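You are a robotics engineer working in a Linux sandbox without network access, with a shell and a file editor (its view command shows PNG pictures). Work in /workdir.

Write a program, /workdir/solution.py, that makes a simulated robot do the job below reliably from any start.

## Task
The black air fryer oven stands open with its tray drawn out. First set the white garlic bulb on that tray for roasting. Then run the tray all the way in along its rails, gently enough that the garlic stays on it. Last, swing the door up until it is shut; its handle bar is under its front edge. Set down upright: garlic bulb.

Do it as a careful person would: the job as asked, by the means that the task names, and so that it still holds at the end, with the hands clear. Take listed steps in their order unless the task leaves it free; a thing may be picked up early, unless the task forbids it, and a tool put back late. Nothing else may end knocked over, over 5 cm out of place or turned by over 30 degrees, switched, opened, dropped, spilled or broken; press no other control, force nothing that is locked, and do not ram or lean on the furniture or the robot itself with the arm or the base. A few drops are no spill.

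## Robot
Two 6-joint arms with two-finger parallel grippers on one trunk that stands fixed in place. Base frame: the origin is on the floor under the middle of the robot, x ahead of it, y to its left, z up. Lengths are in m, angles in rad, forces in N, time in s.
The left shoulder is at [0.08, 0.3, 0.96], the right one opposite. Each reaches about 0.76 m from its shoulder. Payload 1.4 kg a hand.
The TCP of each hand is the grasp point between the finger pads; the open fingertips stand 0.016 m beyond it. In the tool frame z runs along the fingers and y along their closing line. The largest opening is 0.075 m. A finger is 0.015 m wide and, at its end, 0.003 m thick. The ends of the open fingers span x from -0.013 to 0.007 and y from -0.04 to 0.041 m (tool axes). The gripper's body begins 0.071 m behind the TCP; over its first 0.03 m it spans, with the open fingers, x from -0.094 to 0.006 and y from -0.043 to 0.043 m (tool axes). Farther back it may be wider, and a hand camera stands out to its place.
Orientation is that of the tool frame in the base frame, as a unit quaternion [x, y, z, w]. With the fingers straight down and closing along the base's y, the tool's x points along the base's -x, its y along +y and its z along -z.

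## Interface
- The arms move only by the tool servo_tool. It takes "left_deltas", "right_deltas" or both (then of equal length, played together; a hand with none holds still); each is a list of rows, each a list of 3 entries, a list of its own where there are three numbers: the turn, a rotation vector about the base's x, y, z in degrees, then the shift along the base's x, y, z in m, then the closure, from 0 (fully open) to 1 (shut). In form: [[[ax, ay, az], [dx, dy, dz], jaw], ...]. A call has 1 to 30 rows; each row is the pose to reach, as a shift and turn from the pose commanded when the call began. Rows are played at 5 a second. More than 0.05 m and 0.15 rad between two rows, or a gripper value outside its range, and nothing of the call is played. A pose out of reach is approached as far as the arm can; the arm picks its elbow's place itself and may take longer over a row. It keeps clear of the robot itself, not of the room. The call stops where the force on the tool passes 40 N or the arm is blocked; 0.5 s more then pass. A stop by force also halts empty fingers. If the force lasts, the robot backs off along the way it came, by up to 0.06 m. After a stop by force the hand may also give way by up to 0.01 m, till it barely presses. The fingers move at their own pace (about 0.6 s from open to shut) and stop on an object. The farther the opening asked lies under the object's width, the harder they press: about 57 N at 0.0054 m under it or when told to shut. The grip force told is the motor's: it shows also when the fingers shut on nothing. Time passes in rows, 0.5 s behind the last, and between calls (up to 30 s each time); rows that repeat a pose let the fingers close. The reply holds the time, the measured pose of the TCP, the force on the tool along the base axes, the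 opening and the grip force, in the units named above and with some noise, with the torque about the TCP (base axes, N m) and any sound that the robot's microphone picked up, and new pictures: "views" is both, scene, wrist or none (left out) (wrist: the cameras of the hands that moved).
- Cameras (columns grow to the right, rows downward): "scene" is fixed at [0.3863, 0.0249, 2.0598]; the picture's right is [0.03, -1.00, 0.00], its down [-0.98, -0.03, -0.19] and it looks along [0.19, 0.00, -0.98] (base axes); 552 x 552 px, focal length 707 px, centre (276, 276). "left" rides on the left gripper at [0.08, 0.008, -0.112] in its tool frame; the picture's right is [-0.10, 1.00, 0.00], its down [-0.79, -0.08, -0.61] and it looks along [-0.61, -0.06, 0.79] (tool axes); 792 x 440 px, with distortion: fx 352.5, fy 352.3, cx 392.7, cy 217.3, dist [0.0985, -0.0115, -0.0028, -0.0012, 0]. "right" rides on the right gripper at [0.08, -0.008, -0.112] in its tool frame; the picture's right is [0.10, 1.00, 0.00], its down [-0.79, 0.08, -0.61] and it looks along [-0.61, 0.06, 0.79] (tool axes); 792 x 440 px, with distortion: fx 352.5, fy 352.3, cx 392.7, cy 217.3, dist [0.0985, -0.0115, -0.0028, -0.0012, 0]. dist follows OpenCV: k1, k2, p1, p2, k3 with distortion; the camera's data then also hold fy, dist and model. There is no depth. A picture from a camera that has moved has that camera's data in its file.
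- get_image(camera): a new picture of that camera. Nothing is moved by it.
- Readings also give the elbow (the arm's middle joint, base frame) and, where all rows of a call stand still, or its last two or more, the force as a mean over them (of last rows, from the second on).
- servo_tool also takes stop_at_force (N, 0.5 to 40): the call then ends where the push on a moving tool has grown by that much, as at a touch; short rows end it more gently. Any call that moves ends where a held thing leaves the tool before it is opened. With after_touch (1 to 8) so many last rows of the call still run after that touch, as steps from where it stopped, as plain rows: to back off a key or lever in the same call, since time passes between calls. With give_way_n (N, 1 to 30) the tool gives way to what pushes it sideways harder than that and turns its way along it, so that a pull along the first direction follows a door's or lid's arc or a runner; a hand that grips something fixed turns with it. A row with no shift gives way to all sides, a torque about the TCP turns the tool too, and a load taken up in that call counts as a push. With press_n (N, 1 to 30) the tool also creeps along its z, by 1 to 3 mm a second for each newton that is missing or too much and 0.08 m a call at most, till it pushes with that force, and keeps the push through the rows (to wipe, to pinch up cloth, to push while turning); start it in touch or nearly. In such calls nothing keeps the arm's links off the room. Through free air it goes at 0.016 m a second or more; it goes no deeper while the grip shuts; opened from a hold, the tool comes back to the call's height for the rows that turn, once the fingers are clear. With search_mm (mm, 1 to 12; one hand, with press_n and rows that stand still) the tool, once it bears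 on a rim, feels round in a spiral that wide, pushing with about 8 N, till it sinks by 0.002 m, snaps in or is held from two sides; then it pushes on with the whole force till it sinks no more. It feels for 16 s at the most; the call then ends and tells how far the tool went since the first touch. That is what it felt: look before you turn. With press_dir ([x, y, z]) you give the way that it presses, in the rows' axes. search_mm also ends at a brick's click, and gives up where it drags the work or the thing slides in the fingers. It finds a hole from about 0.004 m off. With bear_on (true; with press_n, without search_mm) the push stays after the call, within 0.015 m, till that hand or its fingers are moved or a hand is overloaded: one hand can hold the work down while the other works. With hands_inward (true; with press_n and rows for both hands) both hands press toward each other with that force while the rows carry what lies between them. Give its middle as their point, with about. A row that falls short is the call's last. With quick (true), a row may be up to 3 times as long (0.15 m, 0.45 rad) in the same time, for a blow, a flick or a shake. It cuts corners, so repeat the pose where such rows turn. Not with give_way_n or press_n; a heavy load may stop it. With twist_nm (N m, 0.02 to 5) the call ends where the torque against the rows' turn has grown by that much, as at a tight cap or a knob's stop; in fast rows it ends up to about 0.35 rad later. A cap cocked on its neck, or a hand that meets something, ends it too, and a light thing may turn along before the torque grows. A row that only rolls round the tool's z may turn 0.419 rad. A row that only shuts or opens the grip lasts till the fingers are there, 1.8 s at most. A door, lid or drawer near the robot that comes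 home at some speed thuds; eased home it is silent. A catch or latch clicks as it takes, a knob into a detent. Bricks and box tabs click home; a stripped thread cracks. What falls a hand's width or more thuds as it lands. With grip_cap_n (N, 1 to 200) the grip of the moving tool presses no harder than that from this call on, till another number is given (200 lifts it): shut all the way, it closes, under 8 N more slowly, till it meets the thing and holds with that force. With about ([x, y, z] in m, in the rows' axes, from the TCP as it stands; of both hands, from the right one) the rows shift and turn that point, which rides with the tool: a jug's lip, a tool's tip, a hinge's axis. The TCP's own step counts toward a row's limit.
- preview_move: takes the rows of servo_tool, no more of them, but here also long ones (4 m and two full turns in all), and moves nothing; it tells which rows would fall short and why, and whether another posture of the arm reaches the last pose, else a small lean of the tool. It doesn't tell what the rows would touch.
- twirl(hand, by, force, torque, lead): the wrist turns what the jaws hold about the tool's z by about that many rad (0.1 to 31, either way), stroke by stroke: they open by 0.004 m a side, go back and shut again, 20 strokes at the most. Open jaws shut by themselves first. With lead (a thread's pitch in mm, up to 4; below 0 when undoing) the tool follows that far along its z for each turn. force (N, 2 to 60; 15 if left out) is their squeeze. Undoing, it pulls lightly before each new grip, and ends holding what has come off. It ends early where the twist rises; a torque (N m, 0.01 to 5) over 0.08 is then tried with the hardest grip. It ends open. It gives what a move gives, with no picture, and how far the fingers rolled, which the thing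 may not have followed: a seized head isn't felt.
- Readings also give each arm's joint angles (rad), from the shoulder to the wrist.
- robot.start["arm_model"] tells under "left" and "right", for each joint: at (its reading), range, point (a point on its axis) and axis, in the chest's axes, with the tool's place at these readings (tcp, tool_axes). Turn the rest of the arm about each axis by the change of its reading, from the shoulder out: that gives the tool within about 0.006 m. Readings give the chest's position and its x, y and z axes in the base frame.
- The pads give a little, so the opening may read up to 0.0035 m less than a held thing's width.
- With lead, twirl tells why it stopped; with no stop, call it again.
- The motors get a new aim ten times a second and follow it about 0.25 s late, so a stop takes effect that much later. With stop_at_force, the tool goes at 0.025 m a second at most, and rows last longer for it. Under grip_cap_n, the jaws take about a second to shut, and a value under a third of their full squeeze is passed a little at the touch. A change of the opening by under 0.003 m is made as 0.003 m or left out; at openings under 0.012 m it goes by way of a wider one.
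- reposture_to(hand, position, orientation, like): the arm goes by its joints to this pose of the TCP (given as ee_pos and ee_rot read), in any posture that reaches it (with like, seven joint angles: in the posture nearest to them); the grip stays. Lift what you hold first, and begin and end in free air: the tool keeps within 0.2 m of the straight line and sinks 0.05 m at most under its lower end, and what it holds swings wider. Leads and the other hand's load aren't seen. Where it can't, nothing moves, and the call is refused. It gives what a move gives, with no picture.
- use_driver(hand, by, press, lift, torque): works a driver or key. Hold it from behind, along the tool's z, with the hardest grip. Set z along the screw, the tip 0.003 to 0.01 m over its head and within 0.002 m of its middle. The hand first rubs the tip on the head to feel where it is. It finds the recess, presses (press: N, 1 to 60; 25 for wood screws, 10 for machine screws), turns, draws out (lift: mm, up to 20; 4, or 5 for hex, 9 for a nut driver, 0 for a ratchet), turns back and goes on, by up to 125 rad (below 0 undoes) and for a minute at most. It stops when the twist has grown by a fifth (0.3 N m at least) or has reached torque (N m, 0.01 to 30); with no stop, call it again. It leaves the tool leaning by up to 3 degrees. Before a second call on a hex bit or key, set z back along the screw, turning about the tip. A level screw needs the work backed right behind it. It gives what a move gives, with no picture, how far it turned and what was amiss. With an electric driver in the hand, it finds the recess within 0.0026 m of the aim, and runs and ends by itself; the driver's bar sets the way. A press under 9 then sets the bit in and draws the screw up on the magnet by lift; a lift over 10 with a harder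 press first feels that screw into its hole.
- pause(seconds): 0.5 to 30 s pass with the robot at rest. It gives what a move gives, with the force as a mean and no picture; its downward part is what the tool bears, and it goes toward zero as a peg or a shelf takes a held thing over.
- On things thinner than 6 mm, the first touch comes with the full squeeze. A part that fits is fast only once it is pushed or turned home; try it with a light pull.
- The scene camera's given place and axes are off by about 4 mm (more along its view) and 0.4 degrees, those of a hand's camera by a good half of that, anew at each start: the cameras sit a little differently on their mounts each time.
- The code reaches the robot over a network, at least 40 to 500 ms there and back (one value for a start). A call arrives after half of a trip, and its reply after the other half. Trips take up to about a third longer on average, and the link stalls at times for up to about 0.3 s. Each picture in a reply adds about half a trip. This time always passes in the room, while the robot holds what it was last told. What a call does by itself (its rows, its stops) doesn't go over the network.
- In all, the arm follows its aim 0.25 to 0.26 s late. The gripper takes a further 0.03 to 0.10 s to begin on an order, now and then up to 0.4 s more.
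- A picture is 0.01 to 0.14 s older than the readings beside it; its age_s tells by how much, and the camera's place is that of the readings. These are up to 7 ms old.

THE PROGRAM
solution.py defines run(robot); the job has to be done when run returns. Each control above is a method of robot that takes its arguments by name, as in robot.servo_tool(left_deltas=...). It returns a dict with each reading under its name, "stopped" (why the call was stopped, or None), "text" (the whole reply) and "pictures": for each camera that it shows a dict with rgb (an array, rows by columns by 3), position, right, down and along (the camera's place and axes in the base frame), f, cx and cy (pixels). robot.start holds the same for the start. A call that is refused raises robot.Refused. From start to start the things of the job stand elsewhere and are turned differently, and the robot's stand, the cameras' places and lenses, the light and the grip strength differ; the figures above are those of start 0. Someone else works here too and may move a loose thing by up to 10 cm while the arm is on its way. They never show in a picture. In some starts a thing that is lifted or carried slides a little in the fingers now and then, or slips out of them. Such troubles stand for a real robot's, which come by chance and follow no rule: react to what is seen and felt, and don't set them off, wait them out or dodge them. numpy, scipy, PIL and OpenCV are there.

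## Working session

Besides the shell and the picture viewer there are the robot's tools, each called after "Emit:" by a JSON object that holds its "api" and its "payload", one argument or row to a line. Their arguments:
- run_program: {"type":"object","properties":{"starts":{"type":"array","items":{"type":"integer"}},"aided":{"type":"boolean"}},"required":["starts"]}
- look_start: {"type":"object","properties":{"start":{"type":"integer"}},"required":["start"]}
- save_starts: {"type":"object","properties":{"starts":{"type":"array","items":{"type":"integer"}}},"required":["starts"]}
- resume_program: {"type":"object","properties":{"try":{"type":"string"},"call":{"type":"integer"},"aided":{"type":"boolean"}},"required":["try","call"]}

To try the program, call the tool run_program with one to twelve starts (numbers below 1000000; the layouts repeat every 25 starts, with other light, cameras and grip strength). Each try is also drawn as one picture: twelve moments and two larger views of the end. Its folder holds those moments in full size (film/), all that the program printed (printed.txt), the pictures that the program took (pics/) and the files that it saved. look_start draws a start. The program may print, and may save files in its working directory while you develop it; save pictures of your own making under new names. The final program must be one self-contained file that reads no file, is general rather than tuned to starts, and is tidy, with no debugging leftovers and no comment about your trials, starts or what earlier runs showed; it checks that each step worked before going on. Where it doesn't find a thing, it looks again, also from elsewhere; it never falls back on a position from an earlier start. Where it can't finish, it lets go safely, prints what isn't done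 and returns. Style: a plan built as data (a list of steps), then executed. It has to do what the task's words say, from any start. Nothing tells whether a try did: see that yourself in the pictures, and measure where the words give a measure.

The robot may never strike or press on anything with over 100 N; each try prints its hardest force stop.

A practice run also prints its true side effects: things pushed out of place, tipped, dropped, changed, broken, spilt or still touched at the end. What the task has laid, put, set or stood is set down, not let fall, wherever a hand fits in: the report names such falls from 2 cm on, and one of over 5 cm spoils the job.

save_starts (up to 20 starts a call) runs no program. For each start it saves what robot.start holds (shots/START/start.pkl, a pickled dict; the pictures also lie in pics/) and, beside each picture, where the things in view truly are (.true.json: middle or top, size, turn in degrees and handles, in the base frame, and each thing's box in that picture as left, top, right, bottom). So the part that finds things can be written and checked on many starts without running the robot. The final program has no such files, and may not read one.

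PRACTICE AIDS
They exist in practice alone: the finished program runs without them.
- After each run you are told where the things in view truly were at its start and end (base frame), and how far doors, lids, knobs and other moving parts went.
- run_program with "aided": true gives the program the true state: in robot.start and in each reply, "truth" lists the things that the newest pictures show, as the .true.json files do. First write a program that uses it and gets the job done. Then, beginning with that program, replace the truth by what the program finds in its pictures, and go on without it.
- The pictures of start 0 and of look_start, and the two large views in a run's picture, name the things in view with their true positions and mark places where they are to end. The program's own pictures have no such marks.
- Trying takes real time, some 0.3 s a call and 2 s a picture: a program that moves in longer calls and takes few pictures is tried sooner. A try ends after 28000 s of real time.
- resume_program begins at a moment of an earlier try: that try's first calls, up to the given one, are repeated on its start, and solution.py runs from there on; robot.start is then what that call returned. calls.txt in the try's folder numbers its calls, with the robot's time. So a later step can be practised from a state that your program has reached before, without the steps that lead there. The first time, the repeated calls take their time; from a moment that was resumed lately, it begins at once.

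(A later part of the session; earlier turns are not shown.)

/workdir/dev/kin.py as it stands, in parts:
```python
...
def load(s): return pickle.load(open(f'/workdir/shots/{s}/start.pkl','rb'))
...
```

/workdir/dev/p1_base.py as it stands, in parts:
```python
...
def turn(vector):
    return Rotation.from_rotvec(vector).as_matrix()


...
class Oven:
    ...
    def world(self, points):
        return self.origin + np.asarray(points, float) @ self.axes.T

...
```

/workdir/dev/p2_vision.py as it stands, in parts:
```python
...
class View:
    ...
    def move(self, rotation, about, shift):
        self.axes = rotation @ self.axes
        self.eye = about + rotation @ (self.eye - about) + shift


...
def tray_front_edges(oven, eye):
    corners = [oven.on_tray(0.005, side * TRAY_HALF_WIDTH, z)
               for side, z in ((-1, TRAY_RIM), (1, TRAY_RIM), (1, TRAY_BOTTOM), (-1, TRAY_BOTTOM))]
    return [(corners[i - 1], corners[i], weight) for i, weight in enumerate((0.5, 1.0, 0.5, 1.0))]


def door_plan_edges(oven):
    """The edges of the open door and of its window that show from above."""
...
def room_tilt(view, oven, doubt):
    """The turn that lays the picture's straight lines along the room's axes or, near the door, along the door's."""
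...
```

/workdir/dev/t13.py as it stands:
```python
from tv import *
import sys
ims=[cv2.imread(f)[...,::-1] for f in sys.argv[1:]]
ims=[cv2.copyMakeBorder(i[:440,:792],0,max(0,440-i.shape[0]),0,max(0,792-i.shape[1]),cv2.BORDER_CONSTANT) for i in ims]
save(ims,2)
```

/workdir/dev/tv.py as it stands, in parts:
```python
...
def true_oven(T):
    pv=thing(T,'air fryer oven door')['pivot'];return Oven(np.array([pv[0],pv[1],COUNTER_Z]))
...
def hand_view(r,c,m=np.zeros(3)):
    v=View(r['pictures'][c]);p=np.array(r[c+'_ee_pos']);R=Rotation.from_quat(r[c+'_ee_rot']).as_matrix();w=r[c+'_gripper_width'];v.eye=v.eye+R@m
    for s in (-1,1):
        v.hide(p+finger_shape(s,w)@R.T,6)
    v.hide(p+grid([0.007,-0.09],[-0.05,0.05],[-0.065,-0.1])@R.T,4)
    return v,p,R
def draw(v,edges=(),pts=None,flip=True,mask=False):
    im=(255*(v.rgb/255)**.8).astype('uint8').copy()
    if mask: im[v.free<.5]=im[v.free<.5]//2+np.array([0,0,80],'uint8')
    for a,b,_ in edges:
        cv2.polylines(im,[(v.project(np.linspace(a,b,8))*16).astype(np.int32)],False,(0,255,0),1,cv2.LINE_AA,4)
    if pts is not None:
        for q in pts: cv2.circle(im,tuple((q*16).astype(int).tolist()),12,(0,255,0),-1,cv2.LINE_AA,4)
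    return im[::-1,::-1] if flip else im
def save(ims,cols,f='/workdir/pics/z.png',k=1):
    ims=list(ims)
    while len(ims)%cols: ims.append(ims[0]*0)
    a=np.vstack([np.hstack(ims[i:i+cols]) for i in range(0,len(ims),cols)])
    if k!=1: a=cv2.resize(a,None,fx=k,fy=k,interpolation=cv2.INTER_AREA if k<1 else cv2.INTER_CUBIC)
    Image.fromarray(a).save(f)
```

View /workdir/pics/z.png

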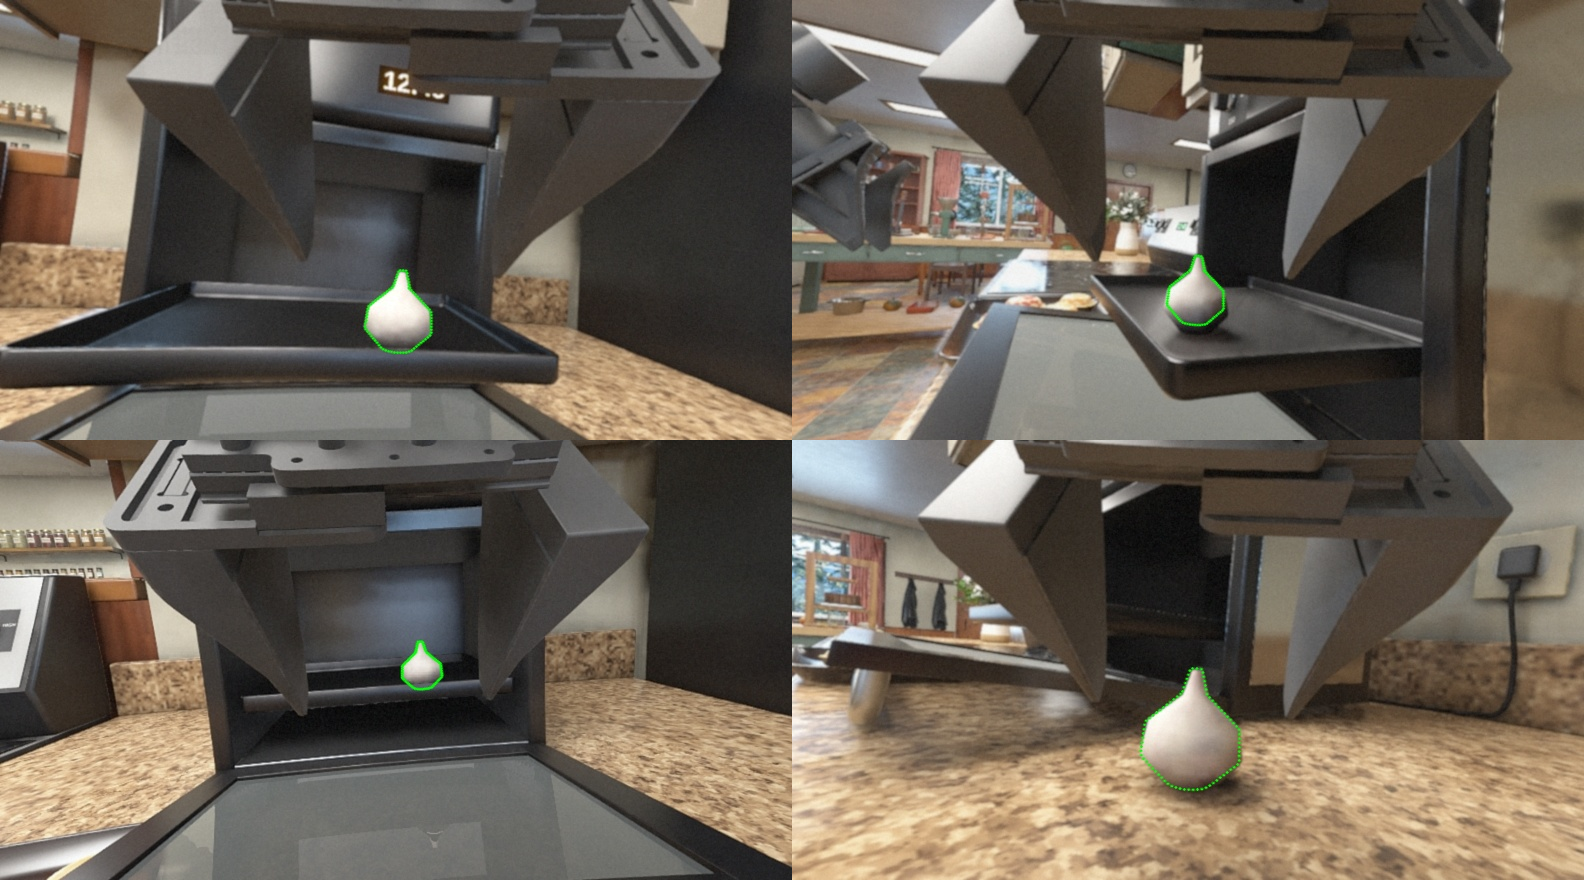

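```bash
cd /workdir/runs; echo picks; grep -h -E '^\[[0-9]+\] pick' 01[4-9]*/notes.txt 02*/notes.txt | sed -E 's/.*miss \[[^]]*\] ([0-9.-]+).*/\1/' | sort -n | awk '{printf "%s ", $1} END{print ""}' | cut -c1-900; echo rough; grep -h -E '^\[[0-9]+\] rough' 01[4-9]*/notes.txt 02*/notes.txt | sed -E 's/.*\] ([0-9.-]+)$/\1/' | sort -n | head -90| awk '{printf "%s ", $1} END{print ""}'; echo inspect;  grep -E '^\[[0-9]+\] inspect' 01[4-9]*/notes.txt 02*/notes.txt | awk '{print $8, $0}' | sort -n | head -14 | cut -c1-170; echo inside; grep -h -E '^\[[0-9]+\] inside' 01[4-9]*/notes.txt 02*/notes.txt | sed -E 's/.*inside \[[^]]*\] ([0-9.-]+).*/\1/' | sort -n | awk '{printf "%s ", $1} END{print ""}'; echo sight;  grep -h -E '^\[[0-9]+\] sight' 01[4-9]*/notes.txt 02*/notes.txt | sed -E 's/.*\] ([0-9.-]+)$/\1/' | sort -n | head -30| awk '{printf "%s ", $1} END{print ""}'; echo door; grep -h -E '^\[[0-9]+\] door' 01[4-9]*/notes.txt 02*/notes.txt | cut -c1-80 | sed -E 's/^\[[0-9]+\] door//' | tr '\n' ';'
```

```text
picks
[100] [100] [102] [102] [103] [103] [103] [103] [104] [106] [106] [109] [109] [10] [10] [10] [10] [10] [10] [10] [110] [112] [112] [112] [112] [114] [116] [116] [117] [118] [11] [11] [120] [120] [121] [124] [126] [128] [128] [12] [12] [12] [130] [130] [131] [136] [136] [138] [138] [139] [13] [13] [13] [13] [13] [140] [140] [144] [144] [145] [148] [14] [150] [152] [152] [158] [159] [15] [160] [160] [162] [164] [16] [16] [16] [16] [172] [173] [17] [17] [186] [187] [18] [19] [200] [201] [20] [20] [22] [23] [23] [23] [24] [24] [25] [25] [25] [26] [26] [26] [26] [27] [27] [27] [27] [27] [27] [27] [27] [28] [28] [28] [28] [28] [28] [28] [28] [28] [28] [29] [29] [29] [29] [29] [29] [29] [30] [30] [30] [30] [30] [31] [31] [31] [31] [31] [31] [31] [31] [31] [32] [32] [32]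 [33] [33] [33] [34] [34] [34] [34] [35] [36] [36] [36] [37] [37] [38] [39] [3] [40] [40] [40] [41] [41] [42] [42] [42] [43] [4
rough
0.096 0.108 0.132 0.154 0.169 0.173 0.179 0.201 0.206 0.226 0.232 0.237 0.242 0.244 0.252 0.253 0.256 0.262 0.266 0.279 0.312 0.316 0.317 0.324 0.33 0.33 0.331 0.335 0.336 0.339 0.34 0.349 0.353 0.362 0.367 0.368 0.38 0.381 0.381 0.382 0.385 0.392 0.393 0.393 0.396 0.402 0.412 0.415 0.421 0.423 0.431 0.437 0.439 0.446 0.447 0.447 0.453 0.455 0.46 0.46 0.462 0.463 0.468 0.469 0.471 0.472 0.473 0.473 0.474 0.477 0.478 0.479 0.484 0.485 0.486 0.488 0.49 0.491 0.497 0.5 0.5 0.501 0.503 0.504 0.51 0.511 0.511 0.513 0.514 0.517 
inspect
0.354 021_start13/notes.txt:[71] inspect right [-9, 55] 0.0 0.0 0.354 [([0.637, -0.053, 1.023], 0)]
0.422 016_start32/notes.txt:[24] inspect right [-31, 56] 0.0 0.0 0.422 [([0.637, -0.194, 0.943], 0)]
0.432 021_start13/notes.txt:[95] inspect right [-16, 63] 60.0 -10.0 0.432 [([0.637, -0.053, 1.023], 0)]
0.452 014_start25/notes.txt:[40] inspect right [np.float64(-17.2), np.float64(86.8)] 0.0 0.0 0.452 [ -2.7 -13.    3.4] [([0.522, -0.027, 0.943], 0)]
0.454 021_start13/notes.txt:[89] inspect right [-9, 63] 0.0 0.0 0.454 [([0.637, -0.053, 1.023], 0)]
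0.484 017_start38/notes.txt:[32] inspect right [-8, 63] 0.0 0.0 0.484 [([0.639, -0.042, 1.023], 0)]
0.486 022_start13/notes.txt:[36] inspect right [-15, 64] 0.0 0.0 0.486 [([0.632, -0.033, 1.023], 0)]
0.487 021_start13/notes.txt:[101] inspect right [-17, 63] 0.0 0.0 0.487 [([0.637, -0.053, 1.023], 0)]
0.492 014_start38/notes.txt:[33] inspect right [np.float64(8.9), np.float64(48.9)] 0.0 0.0 0.492 [ -5.7 -13.5  -1.1] [([0.625, -0.039, 1.023], 0)]
0.498 014_start38/notes.txt:[11] inspect right [np.float64(-20.8), np.float64(75.2)] 0.0 0.0 0.498 [-2.2  7.8 12.1] [([0.528, -0.202, 0.943], 0)]
0.5 021_start13/notes.txt:[77] inspect right [-8, 63] 0.0 0.0 0.5 [([0.637, -0.053, 1.023], 0)]
0.525 021_start13/notes.txt:[22] inspect right [6, 78] 0.0 0.0 0.525 [([0.528, -0.202, 0.943], 0)]
0.54 017_start32/notes.txt:[129] inspect left [-44, 19] 0.0 0.0 0.54 [([0.69, 0.16, 1.023], 0)]
0.552 021_start19/notes.txt:[86] inspect right [-10, 37] 0.0 0.0 0.552 [([0.737, -0.044, 0.943], 0)]
inside
0.111 0.142 0.242 0.25 0.317 0.318 0.334 0.338 0.348 0.357 0.391 0.404 0.458 0.462 0.476 0.478 0.501 0.509 0.513 0.531 0.541 0.541 0.543 0.546 0.557 0.574 0.575 0.58 0.583 0.583 0.592 0.593 0.597 0.599 0.604 0.613 
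sight
0.325 0.349 0.506 0.508 0.513 0.513 0.52 0.521 0.522 0.524 0.532 0.539 0.539 0.543 0.544 0.551 0.551 0.552 0.553 0.556 0.556 0.557 0.559 0.56 0.561 0.562 0.563 0.564 0.564 0.565 
door
 [0.5]; [0.5]; [0.5]; [0.5]; [0.4]; [0.5]; [0.5]; [0.3]; [0.3]; [0.5]; [0.4]; [-3.9 -0.9 -2.5] 0.74 [0.4]; [-5.4 -0.4 -4.6] 0.734 [0.5]; [-0.6 -4.  -3.5] 0.75 [0.5]; [-2.7 -4.4 -1. ] 0.725 [0.4]; [-7.6 -3.3  2.5] 0.658 [2.2]; [-3.9  0.2 -2.1] 0.782 [0.5]; [ 1.9  3.7 -3.5] 0.779 [0.4]; [ 4.4 -5.9 -3.5] 0.712 [0.4]; [-3.1 -1.4  1.5] 0.717 [0.5]; [-3.5 -2.   0. ] 0.74 [0.1]; [-1.2  2.4 -5.4] 0.796 [0.0]; [ 1.9  0.9 -1.4] 0.746 [0.0]; [ 3.9 -8.1 -1. ] 0.705 [0.0]; [-0.1 -1.2 -2.9] 0.747 [0.1]; [0.5 0.1 2.5] 0.697 [0.0]; [-0.1 -2.5  0. ] 0.688 [0.0]; [-0.6  1.1  0.6] 0.711 [0.0]; [ 0.3 -2.5  0. ] 0.683 [0.0]; [ 0.8 -2.8  0. ] 0.714 [0.0]; [-5.1 -5.   5. ] 0.67 [0.0]; [-5.9 -4.9  0.4] 0.717 [0.0]; [ 1.9 -0.2 -3.5] 0.776 [0.0]; [ 1.9  1.1 -1. ] 0.755 [0.1]; [ 0.2 -0.6 -9. ] 0.798 [0.0];
```

```bash
cd /workdir/runs; grep -E '^\[[0-9]+\] inside' 01[4-9]*/notes.txt 02*/notes.txt | sed -E 's/(.*inside \[[^]]*\]) ([0-9.-]+)(.*)/\2 \1 \3/' | sort -n | head -14 | cut -c1-150
```

```text
0.111 014_start38/notes.txt:[54] inside [ 41.6 -15.8 101.8]  [([0.795, -0.039, 1.023], 0)] [0.0]
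0.142 022_start37/notes.txt:[71] inside [15.4 -9.9 18.9]  [([0.839, 0.151, 1.023], 0)] [0.0]
0.242 014_start41/notes.txt:[67] inside [93.8  2.1 99.7]  [([0.843, 0.12, 1.023], 0)] [0.0]
0.25 014_start36/notes.txt:[142] inside [134.6  -2.9  98.5]  [([0.835, 0.12, 1.023], 0)] [-0.0]
0.317 014_start25/notes.txt:[82] inside [ 78.8 -10.1 101. ]  [([0.855, 0.16, 1.023], 0)] [0.0]
0.318 014_start30/notes.txt:[72] inside [65.6 -5.1 99.6]  [([0.866, 0.162, 1.023], 0)] [-0.0]
0.334 014_start33/notes.txt:[75] inside [ 78.7  -4.7 102.6]  [([0.854, 0.165, 1.023], 0)] [0.0]
0.338 014_start29/notes.txt:[70] inside [ 78.3  -5.  101.2]  [([0.871, 0.164, 1.023], 0)] [0.0]
0.348 014_start44/notes.txt:[94] inside [100.5  48.5 101.4]  [([0.865, 0.218, 1.023], 0)] [0.0]
0.357 014_start28/notes.txt:[69] inside [ 78.8  40.  101.6]  [([0.863, 0.163, 1.023], 0)] [0.0]
0.391 014_start34/notes.txt:[73] inside [107.7  50.6  99.7]  [([0.854, 0.171, 1.023], 0)] [0.0]
0.404 014_start46/notes.txt:[83] inside [ 70.2  42.8 102. ]  [([0.848, 0.114, 1.023], 0)] [0.0]
0.458 022_start13/notes.txt:[59] inside [-11.5  -1.    9.1]  [([0.802, -0.033, 1.023], 0)] [0.0]
0.462 021_start13/notes.txt:[168] inside [  3.1 -20.3  -1.6]  [([0.813, -0.003, 1.023], 0)] [0.0002]
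```

```bash
cd /workdir/runs; grep -v '^    c' 022_start37/notes.txt | grep -v -E "down|push|\] in " | cut -c1-200 | tail -32; cd ../dev; python3 t13.py $(ls ../runs/022_start37/ov_*inside.jpg) $(ls ../runs/022_start37/ov_*lie[12].jpg | tail -2)
```

```text
[27] state [ 0.5  5.6 -5.8  7.1 -1.2  2.5  0.4  0.1  0.2] [ 8.7 11.2  2.2]
[27] carry! left 0.014 0.02 [-14.  36.   0.] [-2.  0.  5.] [-83.   0. 100.] [-11.5  36.    0. ] 0.0
[30] pick left miss [ 2.4  3.5 -1.4] 0.642 [-13.7  35.7   0.4] [([0.57, -0.101, 0.943], 0)]
[30] state [ 0.3  5.6 -5.8  7.1 -1.3  2.4  0.4  0.1  0.2] [9.1 8.6 2.9]
[32] grasp [-2.7  0.8  4.9]
[33] gripped [-2.4  0.   4.4] 0.05
[45] survey (array([774.8, 171.7, 914. ]), np.float64(0.0)) [ 693.2  153.5 1014. ] 0.74 [([0.693, 0.151, 1.023], 0)]
[47] rough [ 7.2 24.1  0.1] 0.651
[47] level left doubt 2.0 miss [-0.5  1.4  0.1]
[49] rough [  6.6   8.3 -10.1] 0.453
[49] level left doubt 2.0 miss [-0.4 -1.5 -0.2]
[49] lies [(0, 0, 0.605), (124, -20, 0.496), (124, -30, 0.49), (60, 160, 0.484), (0, 0, 0.605)]
[49] inspect left [-53, 19] 0.0 0.0 0.605 [([0.693, 0.151, 1.023], 0)]
[51] level left doubt 2.0 miss [ 0.6  0.7 -0.2]
[51] sight shift [ 6.4  8.4 21. ] 0.566
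[51] state [-0.1  3.5 -3.5  7.4 -2.   1.1  0.6  0.  -0.7] [ 16.8   0.2 -10.8]
[54] level left doubt 2.0 miss [0.2 0.3 0.4]
[54] sight shift [-2.7  2.4  1.6] 0.668
[54] state [-0.3  3.5 -3.6  7.5 -2.1  1.1  0.6  0.2 -0.4] [ 19.1  -1.4 -12.2]
[71] level left doubt 2.0 miss [ 2.3 -0.3  0.3]
[71] inside [15.4 -9.9 18.9] 0.142 [([0.839, 0.151, 1.023], 0)] [0.0]
[73] level left doubt 2.0 miss [-1.9  0.2 -0.3]
[73] inside [-13.4   4.8  -5.8] 0.575 [([0.839, 0.151, 1.023], 0)] [0.0]
[75] level left doubt 2.0 miss [-0.1  0.   0.2]
[75] sight shift [ 2.4 -4.2  3.6] 0.658
[75] state [-0.6  3.3 -3.4  7.8 -2.5  1.   0.7 -0.  -0.3] [ 17.9   3.1 -13.9]
[86] bar 2.6 0.014 [-242.3   -4.4    8.2]
[87] swing True 53.919 0.014 [15.8 -0.9 47.7]
[89] swing True 2.274 0.014 [-2.6 -2.6 11.4]
  HEARD ['heard: click']
[98] level left doubt 2.0 miss [ 0.4  0.7 -0. ]
[98] door [ 0.2 -0.6 -9. ] 0.798 [0.0]
```

View /workdir/pics/z.png

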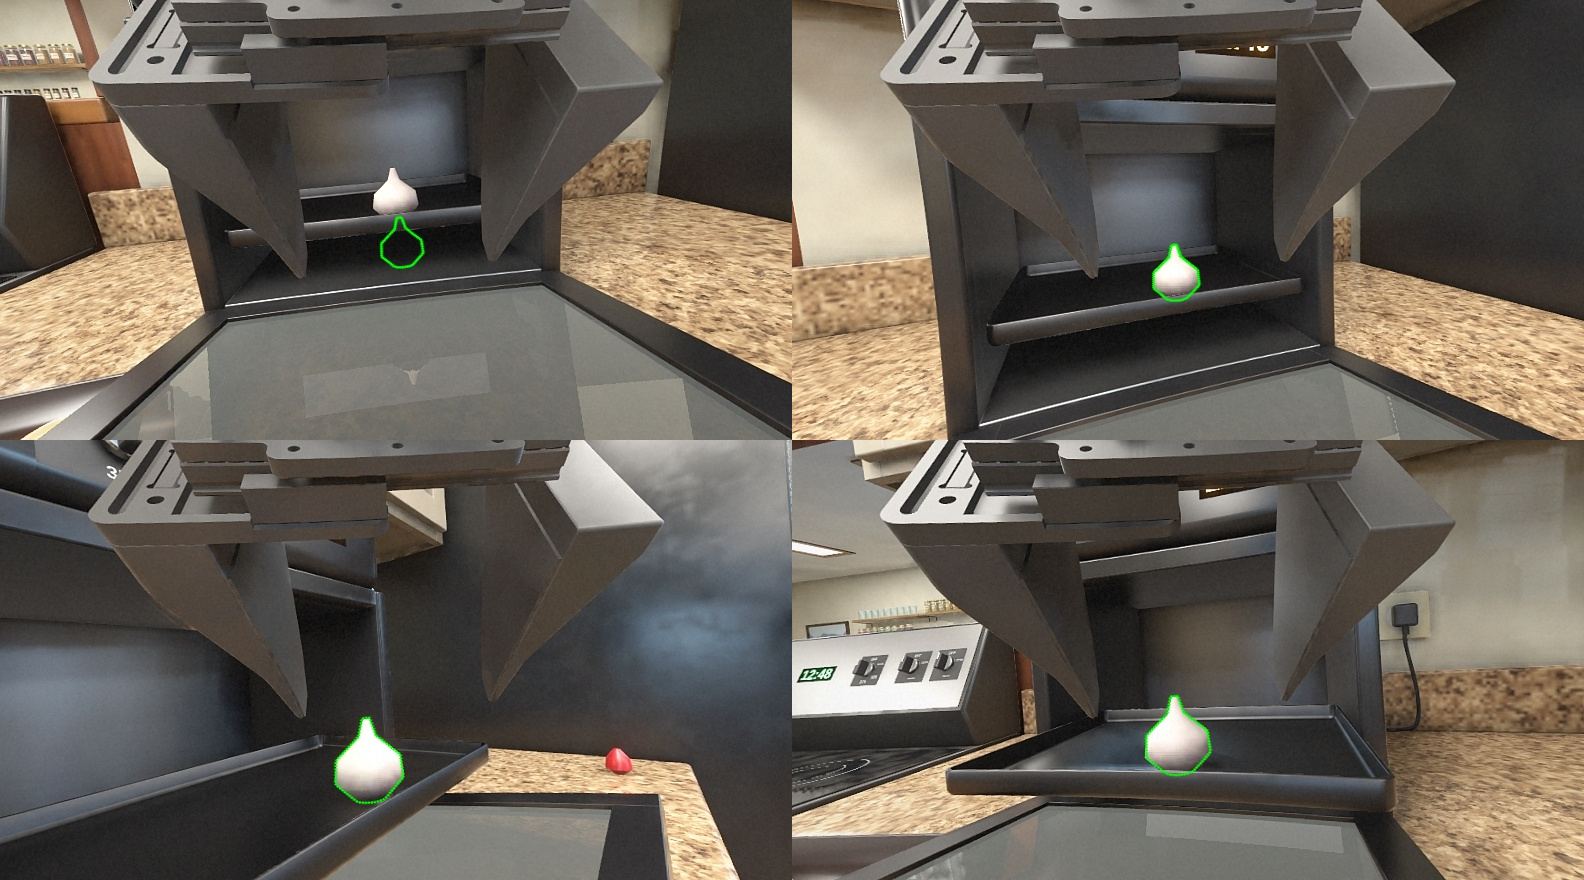

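```bash
cd /workdir/runs; sed -n '/c55 /,/c75 /p' 022_start37/notes.txt | cut -c1-260; cd ../dev; cat > t15.py <<'E'
from tv import *
L=pickle.load(open('../runs/022_start37/log.pkl','rb'))
def ypr(R): return Rotation.from_matrix(R @ np.array([-Z, Y, X])).as_euler("ZYX", degrees=True).round(1)
for i in range(66,76):
    r=L[i][2];R=Rotation.from_quat(r['left_ee_rot']).as_matrix()
    print(i,r['time'],r['left_ee_pos'],ypr(R),r['left_joint angles'],[(k,p.get('age_s')) for k,p in r['pictures'].items()], [(t['centre'],t.get('tilt')) for t in r.get('truth') or [] if t['name']=='garlic bulb'])
E
python3 t15.py
```

```text
    c55 l t116.6 n2 d[16.8  2.6 -9.8] j0.89 -> [ 563.3  231.  1049.3] F[-4.8, -1.1, -1.0] w0.0079 g0.1  
    c56 l t117.7 n1 d[8.  1.4 0.5] j0.89 -> [ 572.5  232.5 1050.6] F[-5.8, -1.4, -0.7] w0.0079 g0.0  
    c57 l t121.9 n17 d[166.3   0.2   9.5] j0.89 -> [ 735.   229.2 1052.7] F[-13.5, -0.6, -1.8] w0.0081 g0.7  
    c58 l t122.9 n1 d[3. 0. 0.] j0.89 -> [ 737.1  229.2 1053.3] F[-8.7, -0.3, -0.7] w0.0081 g0.0  
[58] push 0.007 [5.3 4.8 3.6]
    c59 l t123.9 n1 d[3. 0. 0.] j0.89 -> [ 740.9  229.1 1053. ] F[-9.9, -0.7, -1.1] w0.0081 g0.4  
[59] push 0.011 [4.5 4.9 3.9]
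    c60 l t124.9 n1 d[3. 0. 0.] j0.89 -> [ 744.4  229.4 1052.9] F[-10.0, -0.6, 0.1] w0.0081 g0.5  
[60] push 0.014 [4.  4.6 4. ]
    c61 l t126.0 n1 d[3. 0. 0.] j0.89 -> [ 746.8  229.5 1052.9] F[-11.4, -0.1, -0.6] w0.0081 g1.0  
[61] push 0.016 [4.6 4.5 4. ]
    c62 l t127.0 n1 d[3. 0. 0.] j0.89 -> [ 749.6  229.6 1053.2] F[-8.8, -1.8, -0.6] w0.0081 g0.3  
[62] push 0.019 [4.8 4.4 3.7]
    c63 l t128.0 n1 d[3. 0. 0.] j0.89 -> [ 753.3  229.6 1053.6] F[-11.0, -0.4, 0.2] w0.0081 g0.7  
[63] push 0.023 [4.1 4.4 3.3]
    c64 l t129.1 n1 d[3. 0. 0.] j0.89 -> [ 756.4  229.7 1053.2] F[-12.8, -0.4, -0.8] w0.0081 g0.5  
[64] push 0.025 [4.  4.3 3.7]
    c65 l t130.1 n1 d[3. 0. 0.] j0.89 -> [ 758.   229.5 1053.4] F[-13.6, -0.2, -1.0] w0.0083 g1.4  
[65] push 0.027 [5.4 4.5 3.5]
    c66 l t131.1 n1 d[3. 0. 0.] j0.89 -> [ 759.1  230.  1053.3] F[-7.9, 1.1, 0.7] w0.0083 g0.7  
[66] push 0.027 [7.3 4.  3.6]
    c67 l t132.2 n1 d[3. 0. 0.] j0.89 -> [ 759.6  227.7 1052.9] F[-19.6, 0.5, 0.4] w0.0083 g1.5  
[67] push 0.027 [9.8 6.3 4. ]
    c68 l t135.7 n13 d[-341.6   -2.4    2.7] j0.89 -> [ 431.6  231.3 1055.2] F[3.5, 1.6, 0.7] w0.0079 g0.0  
    c69 l t137.2 n1 d[0. 0. 0.] j0.00 -> [ 431.7  231.4 1055.6] F[2.6, 0.3, -0.8] w0.0749 g0.1  
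    c70 l t142.1 n20 d[164.1 -77.9  70.5] j0.00 -> [ 590.8  154.9 1144.9] F[-5.2, 2.3, -2.2] w0.0749 g0.1  
    c71 l t143.1 n1 d[-0.  0.  0.] j0.00 -> [ 589.1  155.3 1135.2] F[-7.7, 3.0, -5.2] w0.0749 g0.0  
[71] level left doubt 2.0 miss [ 2.3 -0.3  0.3]
[71] inside [15.4 -9.9 18.9] 0.142 [([0.839, 0.151, 1.023], 0)] [0.0]
    c72 l t146.8 n12 d[18.2 61.2  0.6] j0.00 -> [ 608.1  213.5 1134.6] F[-8.9, 1.0, -5.9] w0.0749 g0.0  
    c73 l t147.8 n1 d[-0.  0.  0.] j0.00 -> [ 608.   213.7 1135.7] F[-6.7, 0.1, -5.6] w0.0749 g0.1  
[73] level left doubt 2.0 miss [-1.9  0.2 -0.3]
[73] inside [-13.4   4.8  -5.8] 0.575 [([0.839, 0.151, 1.023], 0)] [0.0]
    c74 l t153.9 n24 d[-160.4  -48.9  -65.2] j0.00 -> [ 450.1  166.4 1062.1] F[4.2, 0.2, 1.4] w0.0749 g0.1  
    c75 l t154.9 n1 d[0. 0. 0.] j0.00 -> [ 450.1  166.3 1062. ] F[3.7, -1.0, 1.7] w0.0749 g0.0  
66 131.1 [0.7591, 0.23, 1.0533] [-15.4   7.  -90.8] [-0.03, 0.915, 0.0, 1.051, -0.267, 1.274, 1.548] [] [([0.839, 0.151, 1.023], 0)]
67 132.2 [0.7596, 0.2277, 1.0529] [-16.3   7.5 -91.1] [-0.03, 0.925, 0.0, 1.028, -0.244, 1.258, 1.548] [] [([0.839, 0.151, 1.023], 0)]
68 135.7 [0.4316, 0.2313, 1.0552] [-11.5   8.1 -90.5] [-0.033, -0.38, 0.0, 2.667, -0.567, 1.337, 1.545] [] [([0.839, 0.151, 1.023], 0)]
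69 137.2 [0.4317, 0.2314, 1.0556] [-11.6   8.2 -90.4] [-0.035, -0.38, 0.0, 2.667, -0.567, 1.337, 1.543] [] [([0.839, 0.151, 1.023], 0)]
70 142.1 [0.5908, 0.1549, 1.1449] [-5.1 35.8 -7.5] [0.298, 0.658, 0.0, 0.501, 1.045, 1.74, 0.255] [] [([0.839, 0.151, 1.023], 0)]
71 143.1 [0.5891, 0.1553, 1.1352] [-4.8 37.6 -7.1] [0.298, 0.667, 0.0, 0.511, 1.061, 1.74, 0.255] [('left', 0.017)] [([0.839, 0.151, 1.023], 0)]
72 146.8 [0.6081, 0.2135, 1.1346] [-17.8  36.4  -3.7] [0.113, 0.674, 0.0, 0.515, 1.025, 1.414, -0.052] [] [([0.839, 0.151, 1.023], 0)]
73 147.8 [0.608, 0.2137, 1.1357] [-17.7  36.3  -3.7] [0.113, 0.674, 0.0, 0.513, 1.025, 1.414, -0.052] [('left', 0.044)] [([0.839, 0.151, 1.023], 0)]
74 153.9 [0.4501, 0.1664, 1.0621] [ -2.8  18.9 -94.8] [0.339, -0.319, 0.0, 2.424, -0.19, 1.847, 1.751] [] [([0.839, 0.151, 1.023], 0)]
75 154.9 [0.4501, 0.1663, 1.062] [ -2.7  18.9 -94.6] [0.339, -0.319, 0.0, 2.424, -0.19, 1.847, 1.751] [('left', 0.017)] [([0.839, 0.151, 1.023], 0)]
```

```bash
cd /workdir/dev; cat >> t15.py <<'E'
for i in range(44,67):
    r=L[i][2];print(i,[(t['centre'],t.get('tilt')) for t in r.get('truth') or [] if t['name']=='garlic bulb'],[t['now'] for t in r.get('truth') or [] if t['name']=='air fryer oven tray' and 'now' in t],end=' | ')
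print()
ims=[]
o=true_oven(L[0][2]['truth']);o.tray_in=.17
for i in (71,73):
    p=L[i][2]['pictures']['left'];print({k:v for k,v in p.items() if k!='rgb'})
    v,pp,R=hand_view(L[i][2],'left');v.move(turn(np.radians([0,7.5,0])),pp,np.zeros(3))
    ims.append(draw(v,door_plan_edges(o)+tray_front_edges(o,v.eye)+[(o.world([0,y,0]),o.world([0,y,.3]),1) for y in (-.182,.182)],flip=True))
save(ims,2)
E
python3 t15.py | tail -4; grep -n -B1 -A1 -E '^ *(70|71|72|73)\b' ../runs/022_start37/calls.txt | cut -c1-200 | head
```

```text
75 154.9 [0.4501, 0.1663, 1.062] [ -2.7  18.9 -94.6] [0.339, -0.319, 0.0, 2.424, -0.19, 1.847, 1.751] [('left', 0.017)] [([0.839, 0.151, 1.023], 0)]
44 [([0.693, 0.151, 1.023], 0)] [0.1469] | 45 [([0.693, 0.151, 1.023], 0)] [0.1469] | 46 [([0.693, 0.151, 1.023], 0)] [0.1469] | 47 [([0.693, 0.151, 1.023], 0)] [0.1469] | 48 [([0.693, 0.151, 1.023], 0)] [0.1469] | 49 [([0.693, 0.151, 1.023], 0)] [0.1469] | 50 [([0.693, 0.151, 1.023], 0)] [0.1469] | 51 [([0.693, 0.151, 1.023], 0)] [0.1469] | 52 [([0.693, 0.151, 1.023], 0)] [0.1469] | 53 [([0.693, 0.151, 1.023], 0)] [0.1469] | 54 [([0.693, 0.151, 1.023], 0)] [0.1469] | 55 [([0.693, 0.151, 1.023], 0)] [0.1469] | 56 [([0.693, 0.151, 1.023], 0)] [0.1469] | 57 [([0.818, 0.151, 1.023], 0)] [0.0208] | 58 [([0.82, 0.151, 1.023], 0)] [0.0188] | 59 [([0.824, 0.151, 1.023], 0)] [0.0153] | 60 [([0.827, 0.151, 1.023], 0)] [0.0118] | 61 [([0.83, 0.151, 1.023], 0)] [0.0095] | 62 [([0.832, 0.151, 1.023], 0)] [0.0067] | 63 [([0.836, 0.151, 1.023], 0)] [0.0037] | 64 [([0.838, 0.151, 1.023], 0)] [0.0007] | 65 [([0.839, 0.151, 1.023], 0)] [-0.0] | 66 [([0.839, 0.151, 1.023], 0)] [-0.0] | 
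{'position': array([0.4521, 0.1643, 1.1404]), 'right': array([ 0.068 ,  0.9975, -0.02  ]), 'down': array([-0.0031,  0.0203,  0.9998]), 'along': array([ 0.9977, -0.0679,  0.0045]), 'f': 352.5, 'cx': 392.7, 'cy': 217.3, 'fy': 352.3, 'dist': array([ 0.0985, -0.0115, -0.0028, -0.0012,  0.    ]), 'model': 'radial', 'age_s': 0.017}
{'position': array([0.4779, 0.2576, 1.1374]), 'right': array([0.3225, 0.9462, 0.0277]), 'down': array([-0.0341, -0.0176,  0.9993]), 'along': array([ 0.946 , -0.3232,  0.0266]), 'f': 352.5, 'cx': 392.7, 'cy': 217.3, 'fy': 352.3, 'dist': array([ 0.0985, -0.0115, -0.0028, -0.0012,  0.    ]), 'model': 'radial', 'age_s': 0.044}
69-69 137.2 s servo_tool
70:70 142.1 s servo_tool
71:71 143.1 s servo_tool
72:72 146.8 s servo_tool
73:73 147.8 s servo_tool
74-74 153.9 s servo_tool
```

View /workdir/pics/z.png

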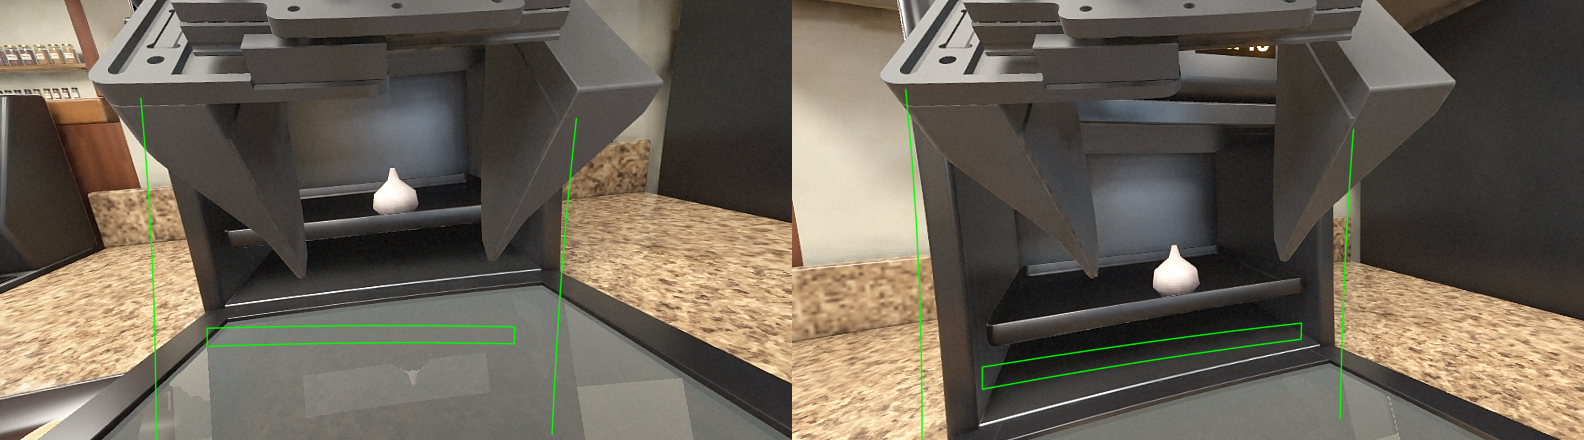

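```bash
cd /workdir/dev; sed -n '/c33 /,/c45 /p' ../runs/022_start37/notes.txt | cut -c1-200; cat > t15.py <<'E'
from tv import *
def ypr(R): return Rotation.from_matrix(R @ np.array([-Z, Y, X])).as_euler("ZYX", degrees=True).round(1)
for s,idx in ((37,None),(13,[59])):
  L=pickle.load(open(f'../runs/022_start{s}/log.pkl','rb'))
  o=true_oven(L[0][2]['truth'])
  if s==37:
    for i in range(33,46): print(i,[t['now'] for t in L[i][2].get('truth') or [] if t['name']=='air fryer oven tray' and 'now' in t],[(t['centre'],t.get('tilt')) for t in L[i][2].get('truth') or [] if t['name']=='garlic bulb'],end='')
    print()
  for i in idx or [i for i,l in enumerate(L) if 'left' in l[2]['pictures'] and i>0]:
    v,p,R=hand_view(L[i][2],'left')
    print(s,i,p,ypr(R),L[i][2]['left_joint angles'],[np.degrees(room_tilt(v,o,np.radians(d))).round(1) for d in (4,8)])
E
python3 t15.py
```

```text
    c33 l t60.9 n1 d[0. 0. 0.] j1.00 -> [ 551.6 -115.   973.1] F[-4.1, 2.9, -0.4] w0.0502 g16.6  
[33] gripped [-2.4  0.   4.4] 0.05
    c34 l t67.6 n29 d[125.6 268.7 112.7] j1.00 -> [ 675.3  153.6 1083.2] F[-10.6, 1.9, -4.3] w0.0502 g16.5  
    c35 l t69.1 n3 d[  1.7   1.1 -23.2] j1.00 -> [ 681.5  152.4 1052.3] F[7.2, -2.2, 4.4] w0.0502 g16.5  
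    c36 l t70.2 n1 d[ 0.  0. -4.] j1.00 -> [ 682.2  152.5 1055.4] F[8.5, -3.2, 4.2] w0.0502 g16.4  
[36] down [ 6.2 -2.4  1.9] [-1.8  2.9 -2. ] 0.05
    c37 l t71.2 n1 d[ 0.  0. -4.] j1.00 -> [ 681.5  152.6 1054.9] F[8.9, -3.1, 4.6] w0.0502 g16.6  
[37] down [ 6.  -2.4  1.5] [-1.1  2.8 -5.5] 0.05
    c38 l t72.2 n1 d[ 0.  0. -4.] j1.00 -> [ 683.4  152.3 1054.2] F[8.0, -2.7, 6.2] w0.0502 g16.5  
[38] down [ 8.1 -2.8  0.7] [-3.   3.1 -8.8] 0.05
    c39 l t73.3 n1 d[0.  0.  5.3] j1.00 -> [ 682.6  152.6 1054.1] F[-5.1, 0.9, -1.9] w0.0502 g16.7  
    c40 l t74.3 n1 d[0. 0. 0.] j0.67 -> [ 682.5  152.7 1054.2] F[-4.2, 0.0, -2.3] w0.0502 g16.3  
    c41 l t75.4 n1 d[0. 0. 0.] j0.33 -> [ 682.5  152.7 1054.2] F[-3.6, 0.6, -1.6] w0.0502 g16.3  
    c42 l t76.6 n1 d[0. 0. 0.] j0.00 -> [ 680.1  153.2 1056. ] F[-7.5, 1.3, -3.4] w0.0751 g0.1  
    c43 l t78.4 n5 d[-59.3  10.2  41.3] j0.00 -> [ 622.   165.8 1086.6] F[10.5, -2.6, 3.9] w0.0751 g0.1  
    c44 l t81.7 n12 d[-297.9   97.   -60.4] j0.00 -> [ 325.5  260.4 1031.8] F[-0.9, 1.6, -1.4] w0.0751 g0.0  
    c45 r t82.7 n1 d[0. 0. 0.] j0.00 -> [ 332.4 -280.5 1030.8] F[0.6, 0.6, 0.3] w0.0745 g0.1  
33 [0.17] [([0.569, -0.103, 0.943], 0)]34 [0.1473] [([0.679, 0.153, 1.048], 0)]35 [0.1471] [([0.691, 0.151, 1.033], 2)]36 [0.1469] [([0.691, 0.151, 1.023], 1)]37 [0.1469] [([0.691, 0.151, 1.023], 1)]38 [0.1469] [([0.693, 0.151, 1.023], 2)]39 [0.1469] [([0.693, 0.151, 1.023], 2)]40 [0.1469] [([0.693, 0.151, 1.023], 1)]41 [0.1469] [([0.693, 0.151, 1.023], 1)]42 [0.1469] [([0.693, 0.151, 1.023], 0)]43 [0.1469] [([0.693, 0.151, 1.023], 0)]44 [0.1469] [([0.693, 0.151, 1.023], 0)]45 [0.1469] [([0.693, 0.151, 1.023], 0)]
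37 27 [ 0.4852 -0.0762  1.001 ] [-14.2  35.6  -0.6] [0.829, 0.578, 0.0, 1.23, 0.469, 2.033, 0.377] [array([8.1, 3.8, 0.2]), array([8.1, 3.8, 0.2])]
37 30 [ 0.5159 -0.1073  1.0014] [-18.4  29.9  -7.4] [0.817, 0.674, 0.0, 1.152, 0.326, 1.993, 0.393] [array([8.1, 4. , 0.7]), array([8.1, 4. , 0.7])]
37 47 [0.5932 0.2551 1.1088] [-50.4  30.1   4.7] [-0.103, 0.641, 0.0, 0.71, 1.026, 0.766, -0.728] [array([1.5, 7. , 0.3]), array([1.5, 7. , 0.3])]
37 49 [0.5622 0.0929 1.096 ] [13.2 36.4 -9.1] [0.518, 0.623, 0.0, 0.747, 0.988, 2.15, 0.661] [array([5.9, 5. , 0. ]), array([5.9, 5. , 0.1])]
37 51 [0.4204 0.1562 1.03  ] [-12.3  24.4  -4.3] [0.452, -0.302, 0.0, 2.279, 0.031, 1.787, 0.175] [array([5.7, 6.1, 0.5]), array([5.7, 6.1, 0.5])]
37 54 [0.5478 0.2288 1.062 ] [-11.   13.8 -90.3] [-0.009, 0.061, 0.0, 2.176, -0.421, 1.377, 1.529] [array([2.2, 7.5, 1.2]), array([2.2, 7.5, 1.2])]
37 71 [0.5891 0.1553 1.1352] [-4.8 37.6 -7.1] [0.298, 0.667, 0.0, 0.511, 1.061, 1.74, 0.255] [array([7.2, 6.5, 0.8]), array([ 5.6, 10.1, -5. ])]
37 73 [0.608  0.2137 1.1357] [-17.7  36.3  -3.7] [0.113, 0.674, 0.0, 0.513, 1.025, 1.414, -0.052] [array([3.4, 7.2, 0.2]), array([3.4, 7.1, 0.2])]
37 75 [0.4501 0.1663 1.062 ] [ -2.7  18.9 -94.6] [0.339, -0.319, 0.0, 2.424, -0.19, 1.847, 1.751] [array([5. , 6.9, 1.2]), array([5. , 6.9, 1.2])]
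37 98 [0.6282 0.1816 1.2139] [-16.5  -6.9 -90.2] [0.07, 0.305, 0.0, 1.613, -0.468, 1.354, 1.6] [array([2.3, 8.1, 1.7]), array([2.3, 8.1, 1.7])]
13 59 [0.4999 0.0182 1.0652] [ 4.4 46.8  7.1] [0.686, 0.775, 0.0, 0.499, 1.271, 2.063, 0.483] [array([-5.2, -1. ,  1.5]), array([-5.2, -1. ,  1.5])]
```

```bash
cd /workdir/dev; cat > t16.py <<'E'
import pickle,glob
for f in sorted(glob.glob('../runs/01[4-9]*/log.pkl')+glob.glob('../runs/02*/log.pkl')):
    try: L=pickle.load(open(f,'rb'))
    except Exception as e: continue
    out=[];last=0.17;lastd=81.8
    for i,(n,kw,r) in enumerate(L):
        if 'left_deltas' in kw and 0.88<kw['left_deltas'][-1][2]<0.9: break
        for t in r.get('truth') or []:
            if t['name']=='air fryer oven tray' and 'now' in t and abs(t['now']-last)>0.001: last=t['now'];out.append((i,last))
            if t['name']=='air fryer oven door' and 'now' in t and abs(t['now']-lastd)>0.3: lastd=t['now'];out.append((i,'door',lastd))
    if out: print(f,out)
E
python3 t16.py; cat > t15.py <<'E'
from tv import *
L=pickle.load(open(f'../runs/022_start37/log.pkl','rb'))
o=true_oven(L[0][2]['truth'])
p=L[71][2]['pictures']['left']
ims=[p['rgb'][::-1,::-1],L[73][2]['pictures']['left']['rgb'][::-1,::-1]]
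save(ims,1,k=1.6)
E
python3 t15.py
```

```text
../runs/014_start25/log.pkl [(52, 0.1689)]
../runs/014_start28/log.pkl [(37, 0.169)]
../runs/016_start35/log.pkl [(36, 0.169)]
../runs/016_start37/log.pkl [(34, 0.1689)]
../runs/017_start28/log.pkl [(24, 0.169)]
../runs/022_start37/log.pkl [(34, 0.1473)]
```

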